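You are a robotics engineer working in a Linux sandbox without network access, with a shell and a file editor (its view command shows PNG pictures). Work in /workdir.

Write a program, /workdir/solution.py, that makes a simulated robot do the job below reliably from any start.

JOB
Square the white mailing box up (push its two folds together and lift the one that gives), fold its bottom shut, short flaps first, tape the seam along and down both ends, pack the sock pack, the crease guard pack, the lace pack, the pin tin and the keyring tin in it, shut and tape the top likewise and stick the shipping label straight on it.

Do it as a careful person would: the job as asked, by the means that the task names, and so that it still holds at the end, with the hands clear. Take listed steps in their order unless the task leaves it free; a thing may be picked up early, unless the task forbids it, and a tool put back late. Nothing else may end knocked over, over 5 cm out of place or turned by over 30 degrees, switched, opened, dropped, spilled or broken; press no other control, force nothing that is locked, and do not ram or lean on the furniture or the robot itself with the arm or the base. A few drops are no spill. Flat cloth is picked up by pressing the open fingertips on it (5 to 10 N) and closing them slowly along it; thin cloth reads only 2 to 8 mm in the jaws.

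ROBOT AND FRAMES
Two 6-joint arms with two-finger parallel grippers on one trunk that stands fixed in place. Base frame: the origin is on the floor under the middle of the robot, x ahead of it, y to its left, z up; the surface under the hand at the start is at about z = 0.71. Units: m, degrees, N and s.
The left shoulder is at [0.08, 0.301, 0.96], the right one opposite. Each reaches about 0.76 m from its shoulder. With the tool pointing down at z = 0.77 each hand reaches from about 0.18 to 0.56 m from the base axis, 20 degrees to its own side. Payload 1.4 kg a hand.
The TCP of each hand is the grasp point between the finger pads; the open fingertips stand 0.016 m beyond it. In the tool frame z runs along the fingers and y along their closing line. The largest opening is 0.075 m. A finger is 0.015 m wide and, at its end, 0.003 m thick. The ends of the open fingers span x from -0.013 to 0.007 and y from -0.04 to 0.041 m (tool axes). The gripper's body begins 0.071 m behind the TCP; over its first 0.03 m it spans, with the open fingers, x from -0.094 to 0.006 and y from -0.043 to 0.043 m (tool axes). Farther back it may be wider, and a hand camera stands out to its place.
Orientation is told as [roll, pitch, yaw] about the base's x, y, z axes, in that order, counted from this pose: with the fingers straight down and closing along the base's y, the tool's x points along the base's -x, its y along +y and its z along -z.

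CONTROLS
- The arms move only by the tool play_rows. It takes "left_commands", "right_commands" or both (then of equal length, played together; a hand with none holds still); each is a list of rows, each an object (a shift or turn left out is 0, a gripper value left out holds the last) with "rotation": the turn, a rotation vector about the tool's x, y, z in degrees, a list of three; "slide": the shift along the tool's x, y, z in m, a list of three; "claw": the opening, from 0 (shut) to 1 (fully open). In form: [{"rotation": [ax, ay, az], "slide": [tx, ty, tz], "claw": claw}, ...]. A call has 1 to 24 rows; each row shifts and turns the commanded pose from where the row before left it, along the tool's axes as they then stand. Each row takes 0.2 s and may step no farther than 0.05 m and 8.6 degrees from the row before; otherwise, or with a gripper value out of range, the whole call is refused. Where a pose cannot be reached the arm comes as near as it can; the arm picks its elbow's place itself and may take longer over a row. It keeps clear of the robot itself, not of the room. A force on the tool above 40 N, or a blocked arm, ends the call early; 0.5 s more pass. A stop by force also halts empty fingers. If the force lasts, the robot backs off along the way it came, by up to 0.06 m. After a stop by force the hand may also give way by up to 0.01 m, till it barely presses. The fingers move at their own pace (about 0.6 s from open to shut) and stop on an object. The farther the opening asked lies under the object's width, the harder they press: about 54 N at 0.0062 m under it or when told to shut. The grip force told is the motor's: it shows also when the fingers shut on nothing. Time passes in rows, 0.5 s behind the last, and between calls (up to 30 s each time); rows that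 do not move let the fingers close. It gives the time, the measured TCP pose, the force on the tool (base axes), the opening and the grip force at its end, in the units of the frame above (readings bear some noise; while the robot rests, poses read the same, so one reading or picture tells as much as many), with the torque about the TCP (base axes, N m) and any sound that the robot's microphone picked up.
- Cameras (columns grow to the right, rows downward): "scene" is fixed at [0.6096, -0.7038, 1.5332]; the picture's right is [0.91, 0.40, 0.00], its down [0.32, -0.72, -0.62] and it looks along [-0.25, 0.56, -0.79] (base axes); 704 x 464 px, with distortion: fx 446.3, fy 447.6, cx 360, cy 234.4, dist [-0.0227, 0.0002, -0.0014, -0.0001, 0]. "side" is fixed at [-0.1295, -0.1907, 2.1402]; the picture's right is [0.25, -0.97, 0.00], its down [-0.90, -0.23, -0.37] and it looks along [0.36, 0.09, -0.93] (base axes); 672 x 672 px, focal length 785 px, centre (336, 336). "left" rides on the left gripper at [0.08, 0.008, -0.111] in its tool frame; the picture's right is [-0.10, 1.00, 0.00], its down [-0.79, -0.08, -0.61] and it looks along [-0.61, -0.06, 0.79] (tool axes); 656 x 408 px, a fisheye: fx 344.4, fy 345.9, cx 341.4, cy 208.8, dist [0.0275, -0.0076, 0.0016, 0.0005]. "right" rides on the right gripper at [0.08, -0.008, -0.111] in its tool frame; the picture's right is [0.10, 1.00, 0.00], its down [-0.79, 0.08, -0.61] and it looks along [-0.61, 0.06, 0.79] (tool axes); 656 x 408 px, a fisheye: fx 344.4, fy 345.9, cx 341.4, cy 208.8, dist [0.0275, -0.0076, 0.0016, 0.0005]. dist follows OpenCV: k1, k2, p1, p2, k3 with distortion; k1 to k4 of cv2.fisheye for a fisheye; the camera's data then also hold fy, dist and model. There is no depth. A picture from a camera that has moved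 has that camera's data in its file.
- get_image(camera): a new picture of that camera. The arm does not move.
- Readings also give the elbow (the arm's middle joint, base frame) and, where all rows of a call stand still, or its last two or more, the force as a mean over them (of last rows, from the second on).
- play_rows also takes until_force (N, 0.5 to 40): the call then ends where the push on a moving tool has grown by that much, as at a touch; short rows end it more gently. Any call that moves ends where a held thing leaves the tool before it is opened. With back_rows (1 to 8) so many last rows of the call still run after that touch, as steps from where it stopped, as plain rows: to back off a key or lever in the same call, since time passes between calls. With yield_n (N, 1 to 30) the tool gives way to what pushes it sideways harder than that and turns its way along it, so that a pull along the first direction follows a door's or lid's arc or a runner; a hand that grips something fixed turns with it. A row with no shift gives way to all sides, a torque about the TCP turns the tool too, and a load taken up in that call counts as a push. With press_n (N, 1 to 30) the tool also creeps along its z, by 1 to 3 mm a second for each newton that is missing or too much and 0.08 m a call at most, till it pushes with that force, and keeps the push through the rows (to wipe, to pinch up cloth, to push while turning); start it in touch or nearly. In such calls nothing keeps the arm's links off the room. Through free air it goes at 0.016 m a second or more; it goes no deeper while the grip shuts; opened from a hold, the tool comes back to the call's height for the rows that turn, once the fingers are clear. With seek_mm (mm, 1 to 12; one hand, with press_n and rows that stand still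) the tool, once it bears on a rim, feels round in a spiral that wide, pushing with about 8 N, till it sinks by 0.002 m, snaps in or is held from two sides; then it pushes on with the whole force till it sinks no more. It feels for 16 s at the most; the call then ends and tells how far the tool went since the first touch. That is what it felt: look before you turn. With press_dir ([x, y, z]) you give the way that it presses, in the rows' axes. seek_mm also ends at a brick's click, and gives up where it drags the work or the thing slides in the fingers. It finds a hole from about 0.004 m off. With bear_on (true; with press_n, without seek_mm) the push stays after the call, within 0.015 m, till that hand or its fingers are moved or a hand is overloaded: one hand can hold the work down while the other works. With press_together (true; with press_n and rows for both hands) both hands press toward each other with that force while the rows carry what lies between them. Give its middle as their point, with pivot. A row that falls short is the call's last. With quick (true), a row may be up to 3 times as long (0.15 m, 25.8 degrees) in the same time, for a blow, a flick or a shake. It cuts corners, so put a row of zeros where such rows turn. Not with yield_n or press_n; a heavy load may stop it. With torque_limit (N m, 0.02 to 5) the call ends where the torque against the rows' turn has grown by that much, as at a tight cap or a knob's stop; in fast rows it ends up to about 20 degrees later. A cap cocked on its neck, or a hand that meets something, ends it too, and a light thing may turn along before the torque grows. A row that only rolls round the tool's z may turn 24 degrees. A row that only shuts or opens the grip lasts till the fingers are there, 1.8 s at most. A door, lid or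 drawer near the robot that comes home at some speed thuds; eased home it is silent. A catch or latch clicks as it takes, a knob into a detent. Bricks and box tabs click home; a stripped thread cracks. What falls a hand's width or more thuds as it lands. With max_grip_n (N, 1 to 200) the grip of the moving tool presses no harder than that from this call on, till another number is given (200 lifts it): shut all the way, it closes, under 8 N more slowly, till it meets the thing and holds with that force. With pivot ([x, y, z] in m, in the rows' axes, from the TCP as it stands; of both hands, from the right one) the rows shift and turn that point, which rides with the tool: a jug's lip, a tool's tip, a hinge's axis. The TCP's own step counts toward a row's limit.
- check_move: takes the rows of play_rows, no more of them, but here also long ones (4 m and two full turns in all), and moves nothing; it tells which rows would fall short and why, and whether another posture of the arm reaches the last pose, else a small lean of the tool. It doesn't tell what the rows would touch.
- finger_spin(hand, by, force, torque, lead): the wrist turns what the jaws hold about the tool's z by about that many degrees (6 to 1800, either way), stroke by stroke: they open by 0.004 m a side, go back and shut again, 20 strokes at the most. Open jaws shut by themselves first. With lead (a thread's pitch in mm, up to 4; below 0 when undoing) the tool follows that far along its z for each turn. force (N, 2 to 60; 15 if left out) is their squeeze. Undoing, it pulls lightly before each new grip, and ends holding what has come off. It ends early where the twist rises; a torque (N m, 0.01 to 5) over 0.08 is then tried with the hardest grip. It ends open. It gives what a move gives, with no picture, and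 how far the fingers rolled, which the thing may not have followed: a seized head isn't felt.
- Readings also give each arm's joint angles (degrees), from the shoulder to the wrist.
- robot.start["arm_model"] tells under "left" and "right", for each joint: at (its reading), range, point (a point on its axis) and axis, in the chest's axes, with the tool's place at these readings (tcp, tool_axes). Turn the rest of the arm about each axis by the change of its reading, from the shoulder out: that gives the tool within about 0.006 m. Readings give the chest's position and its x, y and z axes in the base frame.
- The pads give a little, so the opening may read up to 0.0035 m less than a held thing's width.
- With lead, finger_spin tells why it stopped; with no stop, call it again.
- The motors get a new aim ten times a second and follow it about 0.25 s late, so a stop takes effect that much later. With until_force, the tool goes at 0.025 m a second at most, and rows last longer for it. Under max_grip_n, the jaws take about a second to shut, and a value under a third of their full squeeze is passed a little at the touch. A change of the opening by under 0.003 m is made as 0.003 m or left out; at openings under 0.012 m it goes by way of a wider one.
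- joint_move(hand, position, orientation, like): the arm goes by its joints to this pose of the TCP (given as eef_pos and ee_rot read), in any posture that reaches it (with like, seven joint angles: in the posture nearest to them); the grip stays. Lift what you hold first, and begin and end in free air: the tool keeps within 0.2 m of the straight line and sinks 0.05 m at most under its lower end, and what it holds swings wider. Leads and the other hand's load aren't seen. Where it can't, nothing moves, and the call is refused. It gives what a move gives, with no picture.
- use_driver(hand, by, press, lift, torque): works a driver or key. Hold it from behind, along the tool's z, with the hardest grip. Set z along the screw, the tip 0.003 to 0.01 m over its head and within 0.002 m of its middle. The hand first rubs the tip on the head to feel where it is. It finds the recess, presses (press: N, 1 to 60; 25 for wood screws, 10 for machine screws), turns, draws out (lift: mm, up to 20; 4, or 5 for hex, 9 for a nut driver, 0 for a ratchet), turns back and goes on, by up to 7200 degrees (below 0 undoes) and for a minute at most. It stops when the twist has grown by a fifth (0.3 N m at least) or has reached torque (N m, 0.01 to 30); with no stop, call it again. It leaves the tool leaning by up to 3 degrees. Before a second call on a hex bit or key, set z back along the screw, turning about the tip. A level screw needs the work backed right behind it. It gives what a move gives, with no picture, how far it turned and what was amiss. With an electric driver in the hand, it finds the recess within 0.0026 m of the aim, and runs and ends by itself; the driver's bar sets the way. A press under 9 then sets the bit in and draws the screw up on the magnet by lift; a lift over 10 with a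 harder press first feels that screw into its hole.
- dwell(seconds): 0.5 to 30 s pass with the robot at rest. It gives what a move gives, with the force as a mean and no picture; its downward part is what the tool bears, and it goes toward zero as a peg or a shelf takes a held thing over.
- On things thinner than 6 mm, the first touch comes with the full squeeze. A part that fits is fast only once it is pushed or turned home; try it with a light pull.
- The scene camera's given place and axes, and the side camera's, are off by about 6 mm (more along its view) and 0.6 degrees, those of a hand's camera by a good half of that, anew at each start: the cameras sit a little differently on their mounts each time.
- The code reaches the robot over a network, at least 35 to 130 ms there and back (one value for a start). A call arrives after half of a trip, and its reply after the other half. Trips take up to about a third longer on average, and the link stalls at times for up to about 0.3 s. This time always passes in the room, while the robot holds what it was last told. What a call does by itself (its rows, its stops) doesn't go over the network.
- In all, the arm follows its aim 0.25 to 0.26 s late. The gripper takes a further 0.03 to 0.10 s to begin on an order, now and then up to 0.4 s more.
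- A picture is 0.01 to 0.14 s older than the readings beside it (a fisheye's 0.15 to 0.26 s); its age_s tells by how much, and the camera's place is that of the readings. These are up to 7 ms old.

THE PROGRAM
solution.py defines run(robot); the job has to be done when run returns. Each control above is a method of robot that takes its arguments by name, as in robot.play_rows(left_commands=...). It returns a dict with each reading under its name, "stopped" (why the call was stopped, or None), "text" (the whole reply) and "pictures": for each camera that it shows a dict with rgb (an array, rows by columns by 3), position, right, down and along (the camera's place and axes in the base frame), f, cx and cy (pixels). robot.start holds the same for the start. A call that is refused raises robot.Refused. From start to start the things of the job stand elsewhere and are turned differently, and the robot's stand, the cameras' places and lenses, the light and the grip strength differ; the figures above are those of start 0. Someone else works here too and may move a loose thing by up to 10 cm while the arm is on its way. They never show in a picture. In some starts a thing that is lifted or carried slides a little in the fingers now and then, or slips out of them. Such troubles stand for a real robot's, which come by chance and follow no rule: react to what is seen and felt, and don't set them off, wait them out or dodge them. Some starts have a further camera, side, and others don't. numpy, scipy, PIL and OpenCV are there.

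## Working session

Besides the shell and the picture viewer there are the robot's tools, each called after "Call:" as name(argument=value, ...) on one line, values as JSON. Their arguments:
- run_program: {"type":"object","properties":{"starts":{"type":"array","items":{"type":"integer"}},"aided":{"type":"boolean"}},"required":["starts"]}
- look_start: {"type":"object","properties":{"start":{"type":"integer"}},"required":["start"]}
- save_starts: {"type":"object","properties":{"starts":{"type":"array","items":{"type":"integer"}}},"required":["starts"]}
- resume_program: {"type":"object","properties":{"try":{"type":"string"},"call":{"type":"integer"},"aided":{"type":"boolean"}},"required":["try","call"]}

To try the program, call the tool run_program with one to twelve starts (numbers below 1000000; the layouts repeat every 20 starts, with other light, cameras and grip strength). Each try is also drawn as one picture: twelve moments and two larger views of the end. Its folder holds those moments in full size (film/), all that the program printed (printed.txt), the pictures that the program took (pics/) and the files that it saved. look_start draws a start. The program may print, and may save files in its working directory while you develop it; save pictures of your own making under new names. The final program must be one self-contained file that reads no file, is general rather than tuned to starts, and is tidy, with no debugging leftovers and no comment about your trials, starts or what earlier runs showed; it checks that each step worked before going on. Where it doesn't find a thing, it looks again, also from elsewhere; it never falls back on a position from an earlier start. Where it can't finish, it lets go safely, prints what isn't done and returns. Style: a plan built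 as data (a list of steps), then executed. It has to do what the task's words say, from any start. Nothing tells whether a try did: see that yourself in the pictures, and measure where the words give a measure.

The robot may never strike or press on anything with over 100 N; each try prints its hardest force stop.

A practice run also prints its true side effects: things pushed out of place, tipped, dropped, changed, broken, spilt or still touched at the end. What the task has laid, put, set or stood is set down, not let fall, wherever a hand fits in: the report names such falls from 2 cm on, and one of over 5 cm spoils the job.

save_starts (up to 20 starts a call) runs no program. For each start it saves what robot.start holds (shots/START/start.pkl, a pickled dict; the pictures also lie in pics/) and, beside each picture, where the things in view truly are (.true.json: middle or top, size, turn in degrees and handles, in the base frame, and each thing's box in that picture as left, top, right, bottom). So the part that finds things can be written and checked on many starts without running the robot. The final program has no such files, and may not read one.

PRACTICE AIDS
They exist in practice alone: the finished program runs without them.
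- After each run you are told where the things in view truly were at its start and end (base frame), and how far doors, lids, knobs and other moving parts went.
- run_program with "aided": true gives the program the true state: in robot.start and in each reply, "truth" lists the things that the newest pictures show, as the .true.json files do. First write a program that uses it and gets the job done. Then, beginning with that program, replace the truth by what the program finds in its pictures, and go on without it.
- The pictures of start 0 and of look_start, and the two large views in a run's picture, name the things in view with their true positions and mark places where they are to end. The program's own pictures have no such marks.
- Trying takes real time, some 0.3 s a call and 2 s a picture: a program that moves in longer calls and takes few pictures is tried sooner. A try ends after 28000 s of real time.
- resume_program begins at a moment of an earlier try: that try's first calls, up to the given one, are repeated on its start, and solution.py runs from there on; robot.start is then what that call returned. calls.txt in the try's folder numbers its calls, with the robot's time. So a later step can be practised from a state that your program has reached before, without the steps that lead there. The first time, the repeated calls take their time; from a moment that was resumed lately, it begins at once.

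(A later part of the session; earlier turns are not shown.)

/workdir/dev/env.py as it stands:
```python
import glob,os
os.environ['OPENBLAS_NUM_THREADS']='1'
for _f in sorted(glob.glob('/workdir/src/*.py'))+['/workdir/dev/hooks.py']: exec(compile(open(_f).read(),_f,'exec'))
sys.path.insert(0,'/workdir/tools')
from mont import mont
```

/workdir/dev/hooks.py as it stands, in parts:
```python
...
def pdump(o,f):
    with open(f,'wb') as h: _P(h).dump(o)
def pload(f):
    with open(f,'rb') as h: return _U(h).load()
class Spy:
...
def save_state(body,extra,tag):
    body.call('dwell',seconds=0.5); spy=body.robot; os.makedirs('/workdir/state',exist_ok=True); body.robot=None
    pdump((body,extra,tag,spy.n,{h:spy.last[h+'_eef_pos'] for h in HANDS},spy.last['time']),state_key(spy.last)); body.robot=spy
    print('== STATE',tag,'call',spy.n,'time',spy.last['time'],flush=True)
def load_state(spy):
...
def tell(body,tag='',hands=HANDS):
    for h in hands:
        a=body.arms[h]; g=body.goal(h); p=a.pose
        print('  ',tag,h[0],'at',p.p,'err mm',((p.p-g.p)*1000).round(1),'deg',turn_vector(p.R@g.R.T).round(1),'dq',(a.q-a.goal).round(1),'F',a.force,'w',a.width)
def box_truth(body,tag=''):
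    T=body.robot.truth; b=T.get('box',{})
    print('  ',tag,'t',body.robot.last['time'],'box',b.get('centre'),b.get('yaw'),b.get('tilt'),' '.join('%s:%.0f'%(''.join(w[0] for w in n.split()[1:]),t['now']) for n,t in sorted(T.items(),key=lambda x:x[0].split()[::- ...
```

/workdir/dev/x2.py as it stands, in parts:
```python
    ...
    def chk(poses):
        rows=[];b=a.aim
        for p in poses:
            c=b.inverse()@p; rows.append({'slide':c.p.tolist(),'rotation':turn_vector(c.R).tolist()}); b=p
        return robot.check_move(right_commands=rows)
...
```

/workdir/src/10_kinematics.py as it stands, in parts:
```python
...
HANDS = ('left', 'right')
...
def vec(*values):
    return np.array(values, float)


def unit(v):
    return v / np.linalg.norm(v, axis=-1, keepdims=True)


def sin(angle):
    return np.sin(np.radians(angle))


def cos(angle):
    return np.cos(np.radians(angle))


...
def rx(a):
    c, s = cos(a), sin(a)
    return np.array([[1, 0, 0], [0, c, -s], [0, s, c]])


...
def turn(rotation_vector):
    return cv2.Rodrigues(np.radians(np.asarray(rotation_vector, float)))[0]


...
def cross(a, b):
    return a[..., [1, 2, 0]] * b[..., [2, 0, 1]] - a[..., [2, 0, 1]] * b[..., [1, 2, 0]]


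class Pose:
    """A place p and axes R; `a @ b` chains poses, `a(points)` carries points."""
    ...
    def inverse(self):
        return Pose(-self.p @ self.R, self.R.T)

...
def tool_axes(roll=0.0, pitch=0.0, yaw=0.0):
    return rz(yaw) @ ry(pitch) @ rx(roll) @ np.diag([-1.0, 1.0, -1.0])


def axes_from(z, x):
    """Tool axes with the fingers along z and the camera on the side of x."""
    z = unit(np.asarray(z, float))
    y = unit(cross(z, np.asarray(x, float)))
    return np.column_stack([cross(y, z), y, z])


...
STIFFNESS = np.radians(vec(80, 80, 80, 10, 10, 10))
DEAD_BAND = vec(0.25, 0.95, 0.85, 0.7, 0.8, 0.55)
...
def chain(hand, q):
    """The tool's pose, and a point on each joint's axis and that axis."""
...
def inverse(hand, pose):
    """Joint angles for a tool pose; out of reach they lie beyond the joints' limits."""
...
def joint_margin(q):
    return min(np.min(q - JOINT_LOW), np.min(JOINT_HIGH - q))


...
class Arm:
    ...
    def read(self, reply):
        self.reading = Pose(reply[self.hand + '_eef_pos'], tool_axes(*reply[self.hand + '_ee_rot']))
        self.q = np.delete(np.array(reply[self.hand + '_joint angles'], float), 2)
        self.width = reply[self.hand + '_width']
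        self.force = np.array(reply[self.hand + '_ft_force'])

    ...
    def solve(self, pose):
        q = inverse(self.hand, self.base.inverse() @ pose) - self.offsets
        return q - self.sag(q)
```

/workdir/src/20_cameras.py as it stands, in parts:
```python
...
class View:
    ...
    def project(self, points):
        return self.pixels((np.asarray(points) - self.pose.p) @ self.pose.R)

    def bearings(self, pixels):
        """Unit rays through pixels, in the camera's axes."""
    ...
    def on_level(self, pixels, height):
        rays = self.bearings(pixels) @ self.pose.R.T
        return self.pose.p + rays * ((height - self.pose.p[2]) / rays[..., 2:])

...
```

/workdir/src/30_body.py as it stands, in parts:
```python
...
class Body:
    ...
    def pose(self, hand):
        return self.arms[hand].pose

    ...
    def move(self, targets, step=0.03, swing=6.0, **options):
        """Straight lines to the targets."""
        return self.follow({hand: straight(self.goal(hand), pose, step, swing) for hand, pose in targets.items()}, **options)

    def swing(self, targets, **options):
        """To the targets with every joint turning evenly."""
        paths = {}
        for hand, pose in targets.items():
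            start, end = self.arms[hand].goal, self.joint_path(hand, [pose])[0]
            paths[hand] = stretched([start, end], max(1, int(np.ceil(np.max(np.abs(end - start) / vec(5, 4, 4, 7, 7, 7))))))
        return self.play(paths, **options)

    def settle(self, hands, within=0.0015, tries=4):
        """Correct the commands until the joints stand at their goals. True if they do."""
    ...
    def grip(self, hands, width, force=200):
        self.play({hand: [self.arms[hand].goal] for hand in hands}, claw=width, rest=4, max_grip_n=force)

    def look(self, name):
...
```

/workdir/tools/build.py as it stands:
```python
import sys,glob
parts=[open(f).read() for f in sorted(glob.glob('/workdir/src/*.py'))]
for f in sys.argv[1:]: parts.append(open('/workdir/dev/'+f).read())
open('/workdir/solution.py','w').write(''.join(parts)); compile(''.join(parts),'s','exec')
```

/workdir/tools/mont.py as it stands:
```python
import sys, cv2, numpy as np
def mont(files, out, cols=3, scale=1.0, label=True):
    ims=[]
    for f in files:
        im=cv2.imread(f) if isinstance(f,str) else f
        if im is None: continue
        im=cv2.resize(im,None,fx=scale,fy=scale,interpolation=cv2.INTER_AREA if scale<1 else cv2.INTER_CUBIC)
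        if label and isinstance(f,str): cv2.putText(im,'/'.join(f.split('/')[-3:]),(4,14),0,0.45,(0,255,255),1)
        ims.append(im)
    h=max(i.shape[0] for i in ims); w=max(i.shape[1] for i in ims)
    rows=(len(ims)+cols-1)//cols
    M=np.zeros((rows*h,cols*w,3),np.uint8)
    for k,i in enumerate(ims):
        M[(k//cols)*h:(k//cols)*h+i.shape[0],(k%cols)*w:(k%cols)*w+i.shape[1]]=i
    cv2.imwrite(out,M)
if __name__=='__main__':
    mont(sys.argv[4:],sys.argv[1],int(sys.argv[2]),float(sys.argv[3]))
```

```bash
cd /workdir && python3 - <<'EOF'
import re,collections
D=collections.defaultdict(list)
for l in open('runs/006_start0/chk.txt'):
    rpy,x,y,t=eval(l)
    m=re.search(r'short: row ([\d, ]+)\(row \d+: ([^;]*);',t)
    if m:
        rows=[int(v) for v in m.group(1).replace(',',' ').split()]
        zs=[0.94-0.01*(r-2) for r in rows]
        D[rpy,y].append('x%.2f: %.2f..%.2f(%d) %s'%(x,zs[0],zs[-1],len(zs),'B' if 'body' in m.group(2) else m.group(2)[:25]))
    else: D[rpy,y].append('x%.2f: ok'%x)
for k,v in D.items(): print(k,' | '.join(v))
EOF
```

```text
((0, 0, 0), -0.4) x0.17: 0.87..0.72(16) B | x0.21: 0.75..0.72(4) B | x0.25: 0.75..0.72(4) B | x0.29: ok
((0, 0, 0), -0.275) x0.17: 0.93..0.72(22) B | x0.21: 0.89..0.72(18) B | x0.25: 0.75..0.72(4) B | x0.29: ok
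((0, 0, 0), -0.15) x0.17: 0.87..0.72(16) B | x0.21: 0.75..0.72(4) B | x0.25: 0.75..0.72(4) B | x0.29: ok
((0, 0, 0), 0.0) x0.17: 0.87..0.72(16) B | x0.21: 0.75..0.72(4) B | x0.25: 0.75..0.72(4) B | x0.29: ok
((0, 0, 60), -0.4) x0.17: 0.87..0.72(16) B | x0.21: 0.83..0.72(12) B | x0.25: ok | x0.29: ok
((0, 0, 60), -0.275) x0.17: 0.87..0.72(16) B | x0.21: 0.83..0.72(12) B | x0.25: ok | x0.29: ok
((0, 0, 60), -0.15) x0.17: 0.87..0.72(16) B | x0.21: 0.83..0.72(12) B | x0.25: ok | x0.29: ok
((0, 0, 60), 0.0) x0.17: 0.87..0.72(16) B | x0.21: 0.83..0.72(12) B | x0.25: ok | x0.29: ok
((0, 0, -60), -0.4) x0.17: 0.89..0.72(18) B | x0.21: 0.83..0.72(12) B | x0.25: ok | x0.29: ok
((0, 0, -60), -0.275) x0.17: 0.94..0.72(23) B | x0.21: 0.83..0.72(12) B | x0.25: ok | x0.29: ok
((0, 0, -60), -0.15) x0.17: 0.87..0.72(16) B | x0.21: 0.83..0.72(12) B | x0.25: ok | x0.29: ok
((0, 0, -60), 0.0) x0.17: 0.94..0.72(23) joint 6 at its end (1 is  | x0.21: 0.83..0.72(12) B | x0.25: ok | x0.29: ok
((0, 20, 0), -0.4) x0.17: 0.87..0.72(16) B | x0.21: 0.72..0.72(1) B | x0.25: ok | x0.29: ok
((0, 20, 0), -0.275) x0.17: 0.87..0.72(16) B | x0.21: 0.72..0.72(1) B | x0.25: ok | x0.29: ok
((0, 20, 0), -0.15) x0.17: 0.87..0.72(16) B | x0.21: 0.72..0.72(1) B | x0.25: ok | x0.29: ok
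((0, 20, 0), 0.0) x0.17: 0.95..0.72(17) joint 4 at its end (1 is  | x0.21: 0.95..0.72(2) joint 4 at its end (1 is  | x0.25: 0.95..0.95(1) joint 4 at its end (1 is  | x0.29: 0.95..0.92(4) joint 4 at its end (1 is 
((0, -20, 0), -0.4) x0.17: 0.85..0.72(14) B | x0.21: 0.79..0.72(8) B | x0.25: 0.78..0.72(7) B | x0.29: 0.78..0.72(7) B
((0, -20, 0), -0.275) x0.17: 0.94..0.72(23) B | x0.21: 0.94..0.72(23) B | x0.25: 0.90..0.72(19) B | x0.29: 0.78..0.72(7) B
((0, -20, 0), -0.15) x0.17: 0.85..0.72(14) B | x0.21: 0.78..0.72(7) B | x0.25: 0.78..0.72(7) B | x0.29: 0.78..0.72(7) B
((0, -20, 0), 0.0) x0.17: 0.85..0.72(14) B | x0.21: 0.78..0.72(7) B | x0.25: 0.78..0.72(7) B | x0.29: 0.78..0.72(7) B
```

```bash
cd /workdir
cat >> dev/hooks.py <<'EOF'
def gaze(body,hand,target,dist,az,el,px=(330,110),rolls=range(-180,180,15)):
    """tool pose that puts target at pixel px, camera at dist from target in direction az/el"""
    arm=body.arms[hand]; d=vec(cos(az)*cos(el),sin(az)*cos(el),sin(el)); c=np.array(target)+dist*d
    b=(np.array(px)-[341,209])/345.; r=np.linalg.norm(b); ray=arm.mount.R@np.r_[b*np.sin(r)/r,np.cos(r)]
    A=axes_from(ray,X); best=None
    for ro in rolls:
        R=turn(-d*ro)@axes_from(-d,-Z if el<80 else -X)@A.T
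        P=Pose(c-R@arm.mount.p,R); m=joint_margin(arm.solve(P))
        low=min(P((0,y,0.016))[2] for y in(-.04,.04)); low=min(low,*(P((-0.094,y,-0.071))[2] for y in(-.04,.04)))
        if low<0.80: m-=100
        if best is None or m>best[0]: best=(m,P,ro)
    return best
EOF
cat > dev/t2.py <<'EOF'
exec(open('/workdir/dev/env.py').read())
body=pload(glob.glob('/workdir/state/*_t64.pkl')[0])[0]
for h,t,d,az,el in [('left',(0.36,-0.08,0.92),0.3,90,20),('left',(0.36,-0.08,0.92),0.3,90,35),('left',(0.36,-0.08,0.92),0.3,110,10),('left',(0.36,-0.08,0.92),0.3,110,0),('right',(0.49,-0.40,0.745),0.2,0,85),('right',(0.49,-0.40,0.745),0.24,120,45),('right',(0.49,-0.40,0.745),0.24,-120,45),('right',(0.49,-0.40,0.745),0.24,90,45)]:
    m,P,ro=gaze(body,h,t,d,az,el); print(h,az,el,round(m),ro,P.p,body.arms[h].solve(P).round())
EOF
python3 dev/t2.py
```

```text
left 90 20 49 15 [0.346 0.068 1.007] [ 27.  -8. 116.  33.  52. -57.]
left 90 35 43 30 [0.338 0.043 1.039] [ 40.  -6. 105.  44.  71. -65.]
left 110 10 40 -15 [0.309 0.072 0.983] [ 26. -16. 134.  13.  51. -11.]
left 110 0 30 -30 [0.314 0.083 0.952] [ 16.  -9. 144.  -9.  34.   1.]
right 0 85 -71 120 [ 0.484 -0.435  0.807] [-30.  50.  77.  57.  70.  88.]
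right 120 45 57 15 [ 0.465 -0.361  0.843] [ -8.  24. 108.  29. 104.  60.]
right -120 45 33 0 [ 0.46  -0.437  0.842] [-23.  37.  87.  53.  65. -84.]
right 90 45 27 0 [ 0.498 -0.353  0.842] [ -4.  42.  77.  60. 112.  84.]
```

```bash
cd /workdir && cat > dev/x3.py <<'EOF'
def run(robot):
    spy=Spy(robot); body,extra,tag=load_state(spy)
    a=body.arms['right']; V=[]
    def snap(n,tag):
        v=body.look(n); v.tag=tag; v.hands={h:body.pose(h) for h in HANDS}; v.truth=dict(spy.truth); V.append(v); pdump(V,'views.pkl')
    for t,d,az,el in [((0.49,-0.40,0.745),0.24,120,45),((0.49,-0.40,0.745),0.24,90,45),((0.49,-0.40,0.745),0.24,-120,45),((0.49,-0.40,0.745),0.24,180,75)]:
        body.swing({'right':gaze(body,'right',t,d,az,el)[1]},rest=5); snap('right','gun')
    body.swing({'right':Pose((0.33,-0.3,0.92),tool_axes())})
    body.swing({'left':gaze(body,'left',(0.36,-0.14,0.92),0.36,110,5)[1]})
    body.move({'right':Pose((0.33,-0.14,0.86),tool_axes())},rest=5); snap('left','hand')
    body.move({'right':Pose((0.33,-0.14,0.86),tool_axes(0,0,70))},rest=5); snap('left','hand')
    body.grip(['right'],0); snap('left','hand')
    body.move({'right':Pose((0.33,-0.14,0.86),tool_axes(0,0,-30))},rest=5); snap('left','hand')
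    body.move({'right':Pose((0.288,-0.382,0.86),tool_axes())},claw=0.05)
    body.move({'right':Pose((0.288,-0.382,0.78),tool_axes())}); body.settle(['right'])
    body.move({'right':Pose((0.288,-0.382,0.74),tool_axes())},step=0.015); body.settle(['right']); tell(body,'at handle',['right']); snap('right','pre')
    body.grip(['right'],0); tell(body,'gripped',['right']); snap('right','grip'); print(spy.truth.get('red tape gun'))
    save_state(body,{},'gripped')
    body.move({'right':Pose((0.288,-0.382,0.86),tool_axes())},step=0.01,rest=5); tell(body,'lifted',['right']); snap('right','lift'); print(spy.truth.get('red tape gun'),spy.last['right_ft_torque'],spy.last['right_grip_force'])
    body.move({'right':Pose((0.288,-0.382,0.84),tool_axes())},step=0.01,rest=5); tell(body,'lowered',['right']); print(spy.last['right_ft_torque'])
    body.move({'right':Pose((0.288,-0.382,0.88),tool_axes())},step=0.01)
    body.move({'right':Pose((0.30,-0.3,0.88),tool_axes(0,0,70))},step=0.02,swing=4,rest=5); snap('left','held'); snap('scene','held'); snap('right','held');print(spy.truth.get('red tape gun'))
    body.move({'right':Pose((0.32,-0.3,0.88),tool_axes(0,0,70)@rx(-45))},step=0.02,swing=4,rest=5); snap('left','held'); snap('scene','held'); snap('right','held');print(spy.truth.get('red tape gun'))
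    body.move({'right':Pose((0.30,-0.3,0.88),tool_axes(0,0,70))},step=0.02,swing=4)
    body.move({'right':Pose((0.32,-0.3,0.88),tool_axes(0,0,70)@rx(45))},step=0.02,swing=4,rest=5); snap('left','held'); snap('scene','held'); snap('right','held');print(spy.truth.get('red tape gun'))
EOF
python3 tools/build.py hooks.py x3.py
```

```text
(no output)
```

Call:
resume_program(try="005_start0", call=41, aided=true)

```text
start 0: the program crashed; ended at 129 s after 40 calls; force stops 0; side effects: tape gun is still touched; picture: runs/007_start0/film.png
truly, at the start (base frame, m): white mailing box middle [0.335, 0.035, 0.712], turned -90.0 degrees; sock pack middle [0.445, 0.37, 0.735], turned -90.0 degrees; white mailing box inside top [0.29, 0.035, 0.798], turned -90.0 degrees; crease guard pack middle [0.35, 0.375, 0.733], turned -90.0 degrees; lace pack middle [0.26, 0.38, 0.729], turned -90.0 degrees; pin tin middle [0.405, 0.25, 0.729], turned -90.0 degrees; keyring tin middle [0.29, 0.255, 0.727], turned -90.0 degrees; shipping label middle [0.37, -0.512, 0.791], turned -90.0 degrees; prize board middle [0.35, 0.325, 0.713], turned -90.0 degrees; white mailing box back bottom flap middle [0.241, -0.135, 0.722], turned to 0.0 degrees (shut 90.0, open 0.0); white mailing box front bottom flap middle [0.241, 0.035, 0.712], turned to 0.0 degrees (shut 90.0, open 0.0); white mailing box left bottom flap middle [0.245, 0.07, 0.719], turned to 0.0 degrees (shut 90.0, open 0.0); white mailing box back wall middle [0.335, -0.135, 0.722], turned to 178.0 degrees (shut 90.0, open 0.0); white mailing box left wall middle [0.335, 0.07, 0.719], turned to 2.0 degrees (shut 90.0, open 0.0); white mailing box right bottom flap middle [0.245, -0.17, 0.715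], turned to -0.0 degrees (shut 90.0, open 0.0); white mailing box right wall middle [0.335, -0.17, 0.715], turned to 2.0 degrees (shut 90.0, open 0.0)
truly, at the end (base frame, m): sock pack middle [0.445, 0.37, 0.735], turned -90.0 degrees; white mailing box inside top [0.29, 0.035, 0.798], turned -90.0 degrees; crease guard pack middle [0.35, 0.375, 0.733], turned -90.0 degrees; lace pack middle [0.26, 0.38, 0.729], turned -90.0 degrees; pin tin middle [0.405, 0.25, 0.729], turned -90.0 degrees; keyring tin middle [0.29, 0.255, 0.727], turned -90.0 degrees; shipping label middle [0.37, -0.512, 0.791], turned -90.0 degrees; red tape gun middle [0.308, -0.228, 0.879], turned 70.0 degrees; white mailing box right wall middle [0.335, -0.17, 0.715], turned to 2.0 degrees (shut 90.0, open 0.0); white mailing box right bottom flap middle [0.245, -0.17, 0.715], turned to -0.0 degrees (shut 90.0, open 0.0); tan work board middle [0.365, -0.44, 0.713], turned -90.0 degrees; white mailing box back wall middle [0.335, -0.135, 0.722], turned to 178.0 degrees (shut 90.0, open 0.0); white mailing box back bottom flap middle [0.241, -0.135, 0.722], turned to 0.0 degrees (shut 90.0, open 0.0); white mailing box right top flap middle [0.425, -0.17, 0.715], turned to -0.0 degrees (shut 90.0, open 0.0); white mailing box left wall middle [0.335, 0.07, 0.719], turned to 2.0 degrees (shut 90.0, open 0.0); white mailing box left bottom flap middle [0.245, 0.07, 0.719], turned to 0.0 degrees (shut 90.0, open 0.0)
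truly, parts that move: white mailing box back bottom flap turns from 90 (shut) to 0 (open) degrees: 0 at the start, 0 to 0 on the way, 0 at the end; white mailing box front bottom flap turns from 90 (shut) to 0 (open) degrees: 0 at the start, 0 to 0 on the way, 0 at the end; white mailing box left bottom flap turns from 90 (shut) to 0 (open) degrees: 0 at the start, 0 to 0 on the way, 0 at the end; white mailing box back wall turns from 90 (shut) to 0 (open) degrees: 178 at the start, 178 to 178 on the way, 178 at the end; white mailing box left wall turns from 90 (shut) to 0 (open) degrees: 2 at the start, 2 to 2 on the way, 2 at the end; white mailing box right bottom flap turns from 90 (shut) to 0 (open) degrees: -0 at the start, -0 to -0 on the way, -0 at the end; white mailing box right wall turns from 90 (shut) to 0 (open) degrees: 2 at the start, 2 to 2 on the way, 2 at the end; white mailing box right top flap turns from 90 (shut) to 0 (open) degrees: -0 at the start, -0 to -0 on the way, -0 at the end
991_0.270_-0.451_0.992_t64.pkl')
   at handle r at [ 0.289 -0.383  0.739] err mm [ 1.1 -1.3 -0.6] deg [-0.3 -0.4 -0. ] dq [ 0.1  0.   0.2 -0.6  0.2 -0.1] F [0.1 0.1 1.8] w 0.0496
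   gripped r at [ 0.289 -0.383  0.739] err mm [ 1.1 -1.3 -0.6] deg [-0.3 -0.4 -0. ] dq [ 0.1  0.   0.2 -0.6  0.2 -0.1] F [-0.5 -0.7  4. ] w 0.0218
{'name': 'red tape gun', 'centre': [0.363, -0.365, 0.745], 'size': [0.307, 0.125, 0.058], 'yaw': 0.0, 'tilt': 0, 'foot_top_z': [0.716, 0.774], 'handles': [[0.27, -0.383, 0.745]]}
== STATE gripped call 73 time 115.8
   lifted r at [ 0.278 -0.383  0.855] err mm [-9.8 -0.6 -5.1] deg [-0.4  2.8  0.1] dq [ 0.2  1.1  0.5  1.   1.2 -0.1] F [-1.1 -0.3 -7.2] w 0.0218
{'name': 'red tape gun', 'centre': [0.353, -0.365, 0.856], 'size': [0.307, 0.125, 0.058], 'yaw': 0.0, 'tilt': 3, 'foot_top_z': [0.818, 0.894], 'handles': [[0.259, -0.383, 0.861]]} [-0.02, 0.37, -0.01] 53.5
   lowered r at [ 0.281 -0.384  0.836] err mm [-7.2 -1.7 -4. ] deg [-0.6  1.9  0. ] dq [ 0.1  0.9  0.5  0.3  1.2 -0.1] F [ 0.1  0.5 -1.6] w 0.0218
[-0.04, 0.45, -0.01]
{'name': 'red tape gun', 'centre': [0.308, -0.228, 0.879], 'size': [0.307, 0.125, 0.058], 'yaw': 70.0, 'tilt': 2, 'foot_top_z': [0.845, 0.913], 'handles': [[0.292, -0.322, 0.882]]}
Traceback (most recent call last):
  File "solution.py", line 692, in run
    body.move({'right':Pose((0.32,-0.3,0.88),tool_axes(0,0,70)@rx(-45))},step=0.02,swing=4,rest=5); snap('left','held'); snap('scene','held'); snap('right','held');print(spy.truth.get('red tape gun'))
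    ~~~~~~~~~^^^^^^^^^^^^^^^^^^^^^^^^^^^^^^^^^^^^^^^^^^^^^^^^^^^^^^^^^^^^^^^^^^^^^^^^^^^^^^^^^^^^^
  File "solution.py", line 544, in move
    return self.follow({hand: straight(self.goal(hand), pose, step, swing) for hand, pose in targets.items()}, **options)
           ~~~~~~~~~~~^^^^^^^^^^^^^^^^^^^^^^^^^^^^^^^^^^^^^^^^^^^^^^^^^^^^^^^^^^^^^^^^^^^^^^^^^^^^^^^^^^^^^^^^^^^^^^^^^^^
  File "solution.py", line 540, in follow
    return self.play({hand: self.joint_path(hand, poses) for hand, poses in paths.items()}, **options)
                            ~~~~~~~~~~~~~~~^^^^^^^^^^^^^
  File "solution.py", line 535, in joint_path
    raise Failed(f'the {hand} hand cannot reach where it has to go')
<run_path>.Failed: the right hand cannot reach where it has to go
```

```bash
cd /workdir && ls runs/007_start0/pics | grep png | tr '\n' ' '; cat > tools/v <<'EOF'
#!/usr/bin/env python3
# tools/v cols scale idx... : montage of the latest run's saved views (views.pkl)
exec(open('/workdir/dev/env.py').read())
d=os.environ.get('R') or sorted(glob.glob('/workdir/runs/*'))[-1]
V=pload(d+'/views.pkl'); idx=[int(i) for i in sys.argv[3:]] or range(len(V)); ims=[]
for i in idx:
    im=cv2.cvtColor(V[i].rgb,cv2.COLOR_RGB2BGR); g=float(os.environ.get('G',1)); im=(255*(im/255.)**g).astype(np.uint8)
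    if V[i].name in('scene','side'): im=cv2.resize(im,None,fx=408/im.shape[0],fy=408/im.shape[0],interpolation=cv2.INTER_AREA)
    cv2.putText(im,'%d %s %s'%(i,V[i].name,getattr(V[i],'tag','')),(4,18),0,0.6,(0,255,255),2); ims.append(im)
mont(ims,'/workdir/view/a.png',int(sys.argv[1]),float(sys.argv[2])); print(len(V))
EOF
chmod +x tools/v; G=0.7 tools/v 2 1.0 0 1 2 3 4 5 6 7
```

```text
054_right.png 056_right.png 060_right.png 062_right.png 068_left.png 070_left.png 073_left.png 075_left.png 088_right.png 090_right.png 094_right.png 099_left.png 100_scene.png 101_right.png 14
```

View /workdir/view/a.png

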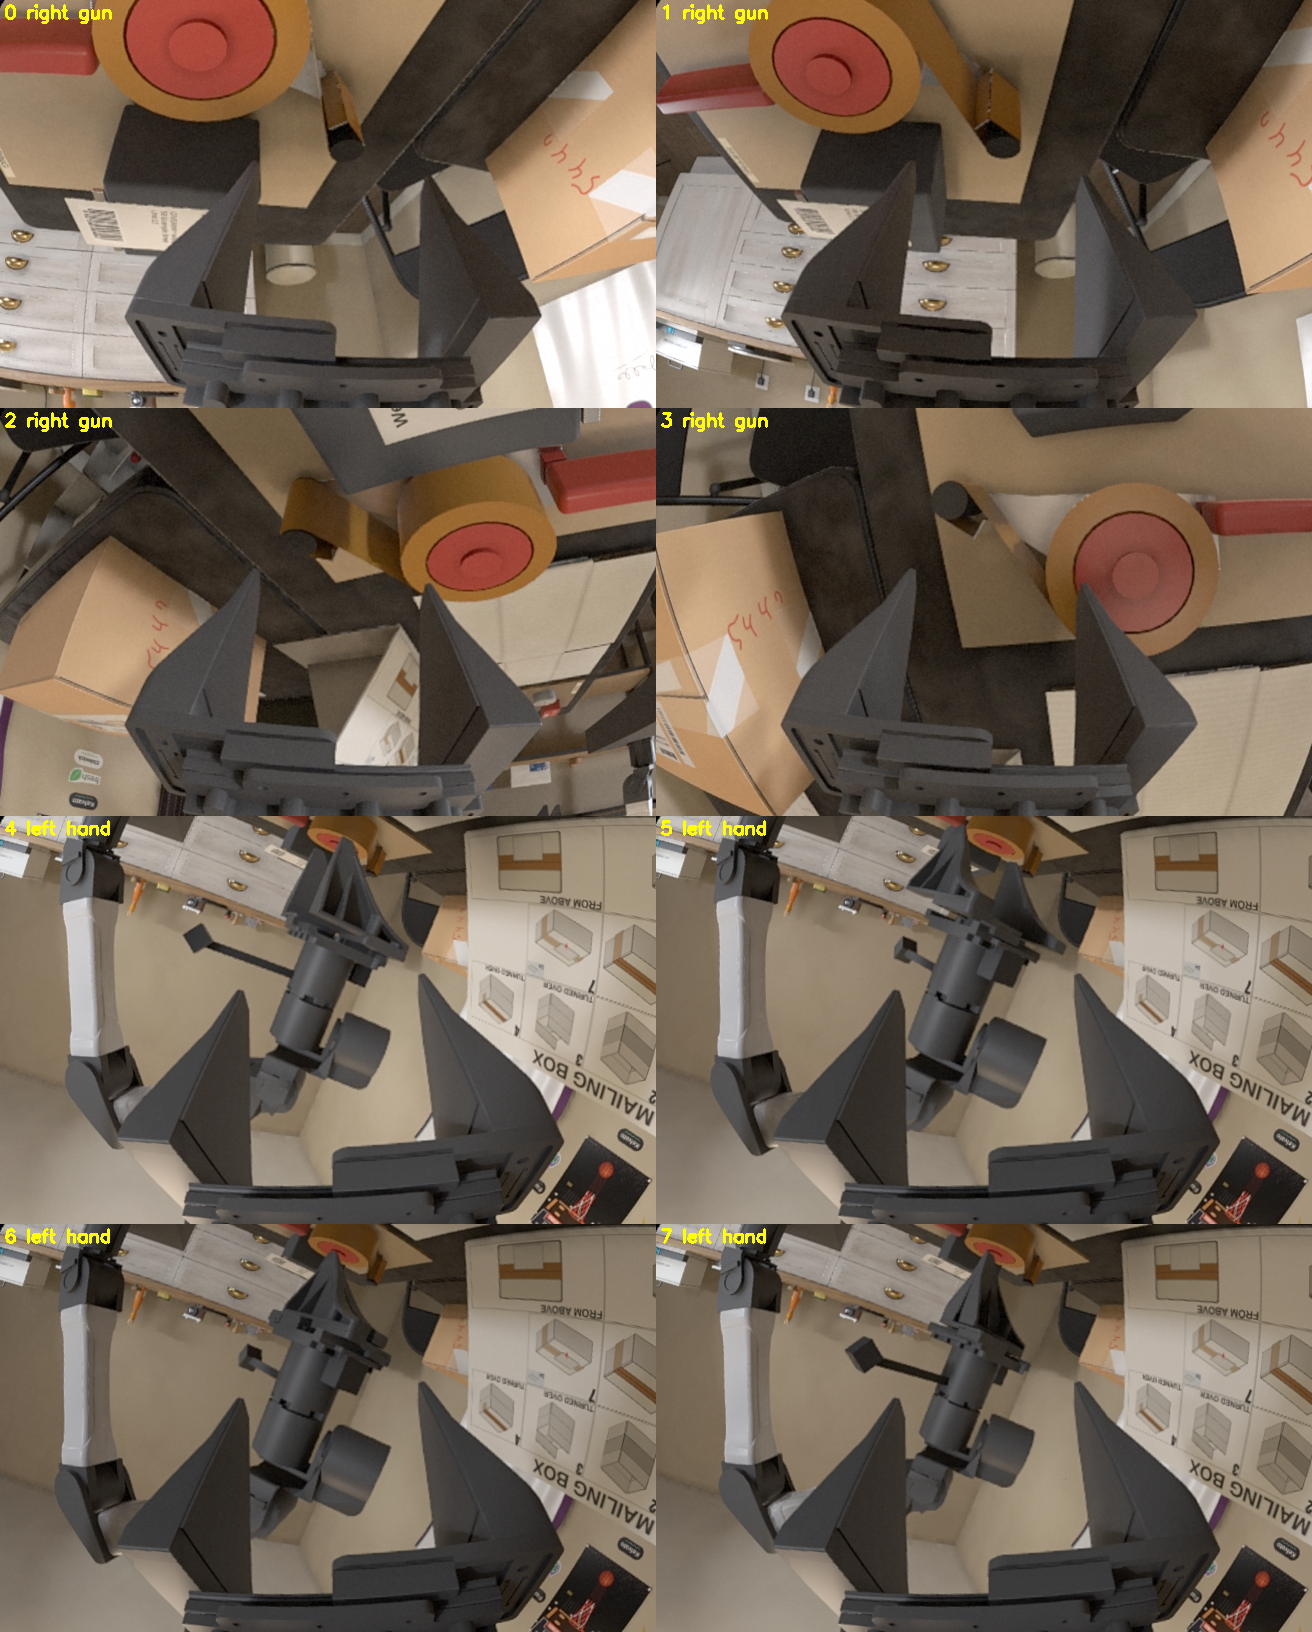

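```bash
cd /workdir && cat >> dev/hooks.py <<'EOF'
def crop(v,c,half=60,s=5,g=0.7,step=10):
    x0,y0=int(c[0]-half),int(c[1]-half)
    M=np.array([[s,0,-x0*s],[0,s,-y0*s]],float)
    im=cv2.warpAffine(cv2.cvtColor(v.rgb,cv2.COLOR_RGB2BGR),M,(2*half*s,2*half*s),flags=cv2.INTER_CUBIC); im=(255*(im/255.)**g).astype(np.uint8)
    for k in range(-(-x0//step)*step,x0+2*half,step): cv2.line(im,((k-x0)*s,0),((k-x0)*s,6),(0,255,255)); k%(2*step) or cv2.putText(im,str(k),((k-x0)*s-12,18),0,0.4,(0,255,255))
    for k in range(-(-y0//step)*step,y0+2*half,step): cv2.line(im,(0,(k-y0)*s),(6,(k-y0)*s),(0,255,255)); k%(2*step) or cv2.putText(im,str(k),(8,(k-y0)*s+4),0,0.4,(0,255,255))
    return im,(lambda p:tuple(np.round((np.array(p)-[x0,y0])*s).astype(int).tolist()))
def tri(obs):
    A=np.zeros((3,3));b=np.zeros(3)
    for v,px in obs:
        r=v.pose.R@v.bearings(np.array(px,float)); P=np.eye(3)-np.outer(r,r); A+=P; b+=P@v.pose.p
    p=np.linalg.solve(A,b); return p,[np.linalg.norm(v.project(p)-px).round(1) for v,px in obs]
EOF
cat > dev/t3.py <<'EOF'
exec(open('/workdir/dev/env.py').read())
V=pload('/workdir/runs/007_start0/views.pkl')
mont([crop(V[i],V[i].project((0.49,-0.40,0.745)),55,5,0.55)[0] for i in range(4)],'/workdir/view/a.png',2)
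EOF
python3 dev/t3.py
```

```text
(no output)
```

View /workdir/view/a.png

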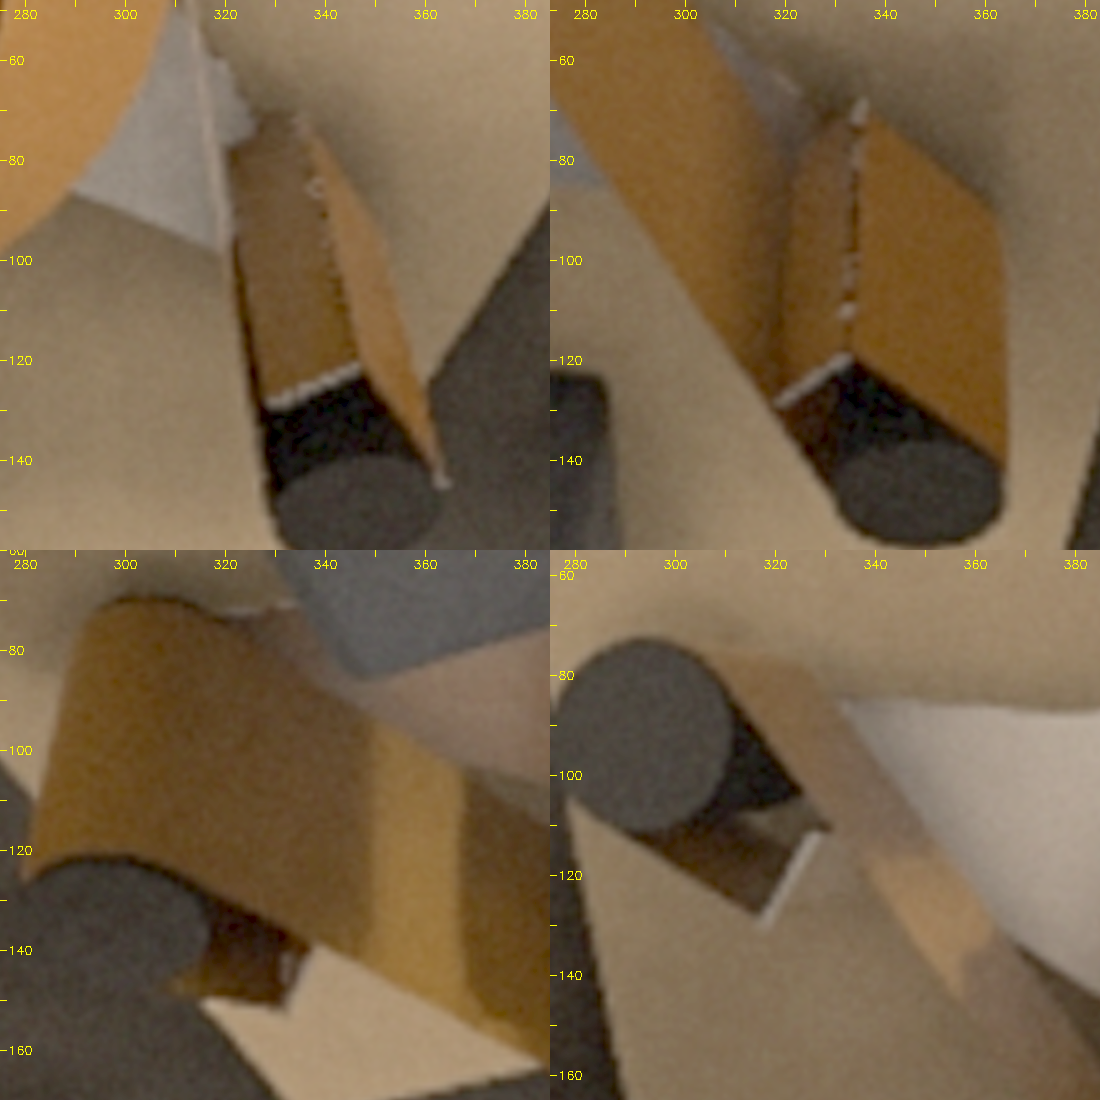

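```bash
cd /workdir && cat > dev/t3.py <<'EOF'
exec(open('/workdir/dev/env.py').read())
np.set_printoptions(precision=4)
V=pload('/workdir/runs/007_start0/views.pkl')
print('blade tip',tri([(V[0],(347.5,121)),(V[1],(333,119)),(V[3],(317.5,130.5))]))
print('blade root',tri([(V[0],(328,129.5)),(V[1],(318.5,129)),(V[3],(329,111))]))
print('blade tip low',tri([(V[0],(335,72)),(V[1],(335.5,69))]))
print('roller',tri([(V[0],(346,149.5)),(V[1],(347,147)),(V[2],(296,134)),(V[3],(294,92))]))
print('roller rim',V[3].on_level(np.array([(294,73),(294,111),(277,92),(311,92)]),0.771))
print('hub',tri([(V[0],(198,45)),(V[1],(828-656,74)),(V[3],(1135-656,576-408))]))
ims=[]
for i in (4,5,6,7):
    v=V[i]; P=v.hands['right']; im,f=crop(v,(300,150),150,2,0.55,20)
    def line(a,b,c): cv2.polylines(im,[np.array([f(v.project(P(np.array(a)+t*(np.array(b)-a)))) for t in np.linspace(0,1,8)])],False,c,1)
    for z in (0.016,-0.03,-0.071,-0.101,-0.166): line(vec(0.02,0,z),vec(-0.1,0,z),(0,255,0))
    for x in (0,-0.044,-0.094): line(vec(x,0,0.016),vec(x,0,-0.166),(0,255,0))
    for z in (0.016,-0.03,-0.071): line(vec(0,-.05,z),vec(0,.05,z),(255,0,255))
    ims.append(im)
mont(ims,'/workdir/view/a.png',2)
EOF
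python3 dev/t3.py
```

```text
blade tip (array([ 0.4935, -0.3894,  0.77  ]), [np.float64(0.5), np.float64(0.5), np.float64(0.2)])
blade root (array([ 0.4846, -0.4   ,  0.7696]), [np.float64(0.7), np.float64(0.6), np.float64(0.9)])
blade tip low (array([ 0.4931, -0.3904,  0.7197]), [np.float64(0.8), np.float64(0.8)])
roller (array([ 0.5046, -0.4159,  0.7695]), [np.float64(0.5), np.float64(0.2), np.float64(0.5), np.float64(1.0)])
roller rim [[ 0.5011 -0.4271  0.771 ]
 [ 0.5057 -0.404   0.771 ]
 [ 0.5145 -0.4179  0.771 ]
 [ 0.4927 -0.4134  0.771 ]]
hub (array([ 0.3996, -0.3551,  0.7717]), [np.float64(0.7), np.float64(0.5), np.float64(0.2)])
```

View /workdir/view/a.png

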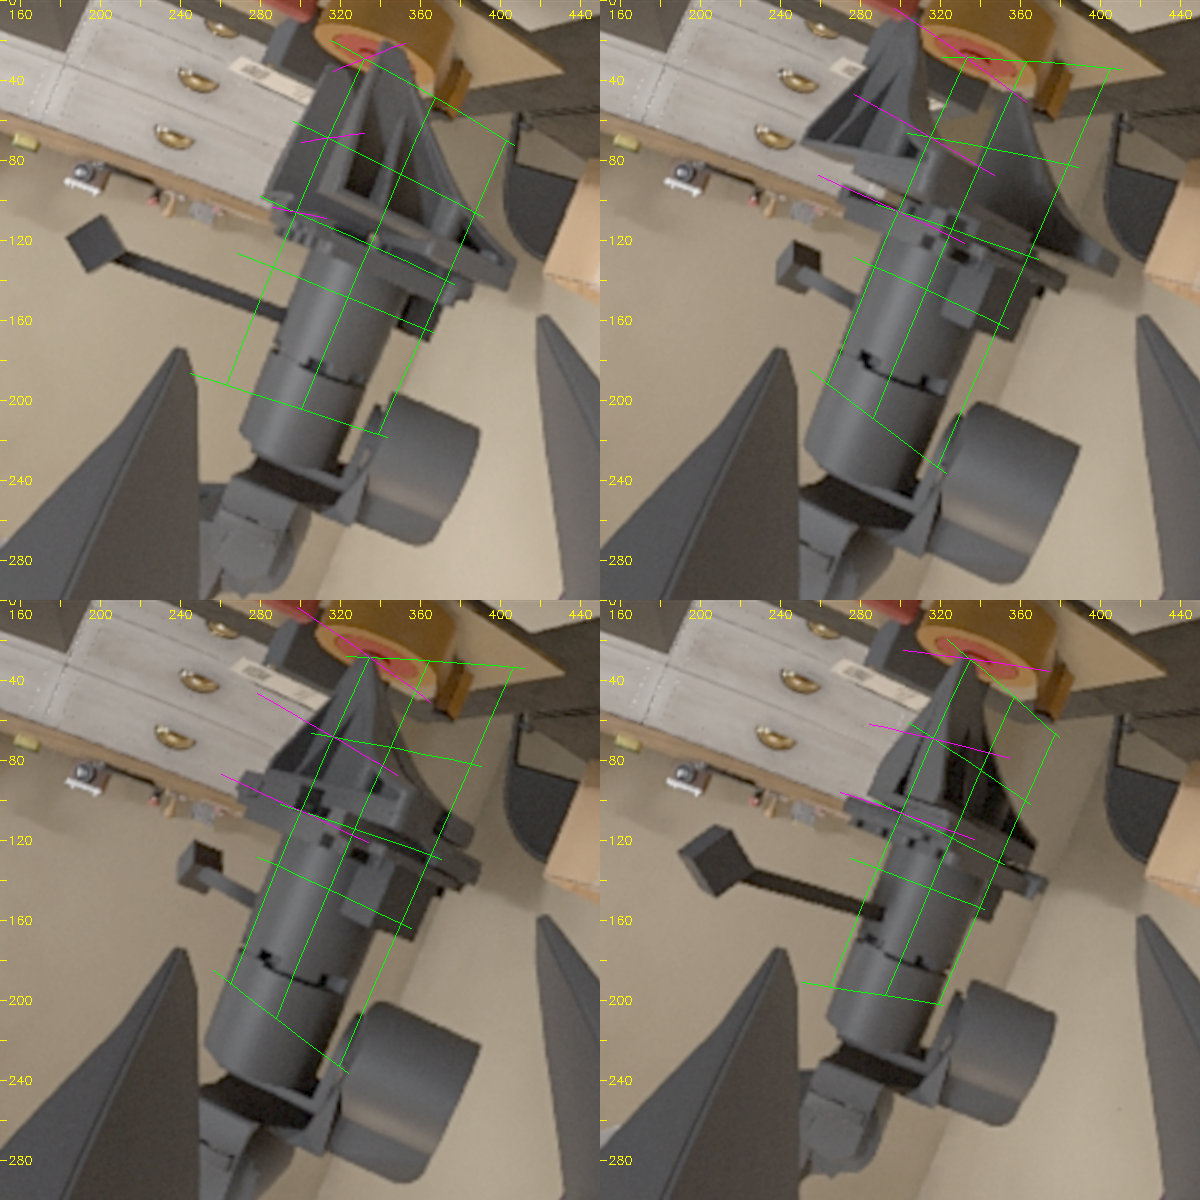

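```bash
cd /workdir
cat >> dev/hooks.py <<'EOF'
class Film(list):
    def __init__(s,body): s.body=body
    def __call__(s,n,tag=''):
        b=s.body; v=b.look(n); v.tag=tag; v.hands={h:b.pose(h) for h in HANDS}; v.truth=dict(b.robot.truth); s.append(v); pdump(list(s),'views.pkl'); return v
TIP=vec(-0.003,0,0.016)
def tip_at(p,R): return Pose(np.array(p)-R@TIP,R)
def est_force(body,h):
    a=body.arms[h]; tool,pts,ax=chain(h,a.q); J=cross(ax,tool(TIP)-pts); tau=(inverse(h,a.aim)-a.q)*STIFFNESS; w=1/(DEAD_BAND*STIFFNESS)
    return np.linalg.lstsq(J*w[:,None],tau*w,rcond=None)[0]
def tips(body): return ' '.join('%s %s F%s'%(h[0],body.pose(h)(TIP),est_force(body,h).round(1)) for h in HANDS)
EOF
cat > dev/x4.py <<'EOF'
def run(robot):
    spy=Spy(robot); body,extra,tag=load_state(spy); snap=Film(body); L,R=body.arms['left'],body.arms['right']
    RL,RR=tool_axes(-38,0,0),tool_axes(22,0,0); x=0.325
    print(RL[:,2],RR[:,2]); snap('scene')
    body.swing({'left':tip_at((x,0.168,0.82),RL),'right':tip_at((x,-0.268,0.82),RR)},claw=0)
    body.move({'left':tip_at((x,0.168,0.735),RL),'right':tip_at((x,-0.268,0.735),RR)}); body.settle(HANDS)
    body.move({'left':tip_at((x,0.166,0.712),RL),'right':tip_at((x,-0.266,0.7125),RR)},step=0.008); body.settle(HANDS); print(tips(body))
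    body.move({'left':tip_at((x,0.158,0.712),RL),'right':tip_at((x,-0.258,0.7125),RR)},step=0.004,rest=2); print(tips(body)); snap('scene'); snap('left');snap('right')
    save_state(body,{},'at folds')
    def go(th,F):
        p=vec(x,-0.085-0.173*cos(th),0.7125+0.173*sin(th)); d=unit(vec(x,0.158,0.712)-p)
        L.pushing=[(TIP,-F*Y-2*Z)]; R.pushing=[(TIP,F*Y)]
        body.move({'left':tip_at((x,0.158,0.712),RL),'right':tip_at(p,RR)},step=0.005,rest=2); box_truth(body,'th %d F %.0f %s'%(th,F,tips(body)))
    for th,F in ((0,2),(0,4),(3,4),(6,4),(10,4),(15,4),(25,3),(40,2),(60,1),(80,0),(90,0)):
        go(th,F)
        if th in(10,40,90): snap('scene',str(th))
EOF
python3 tools/build.py hooks.py x4.py
```

```text
(no output)
```

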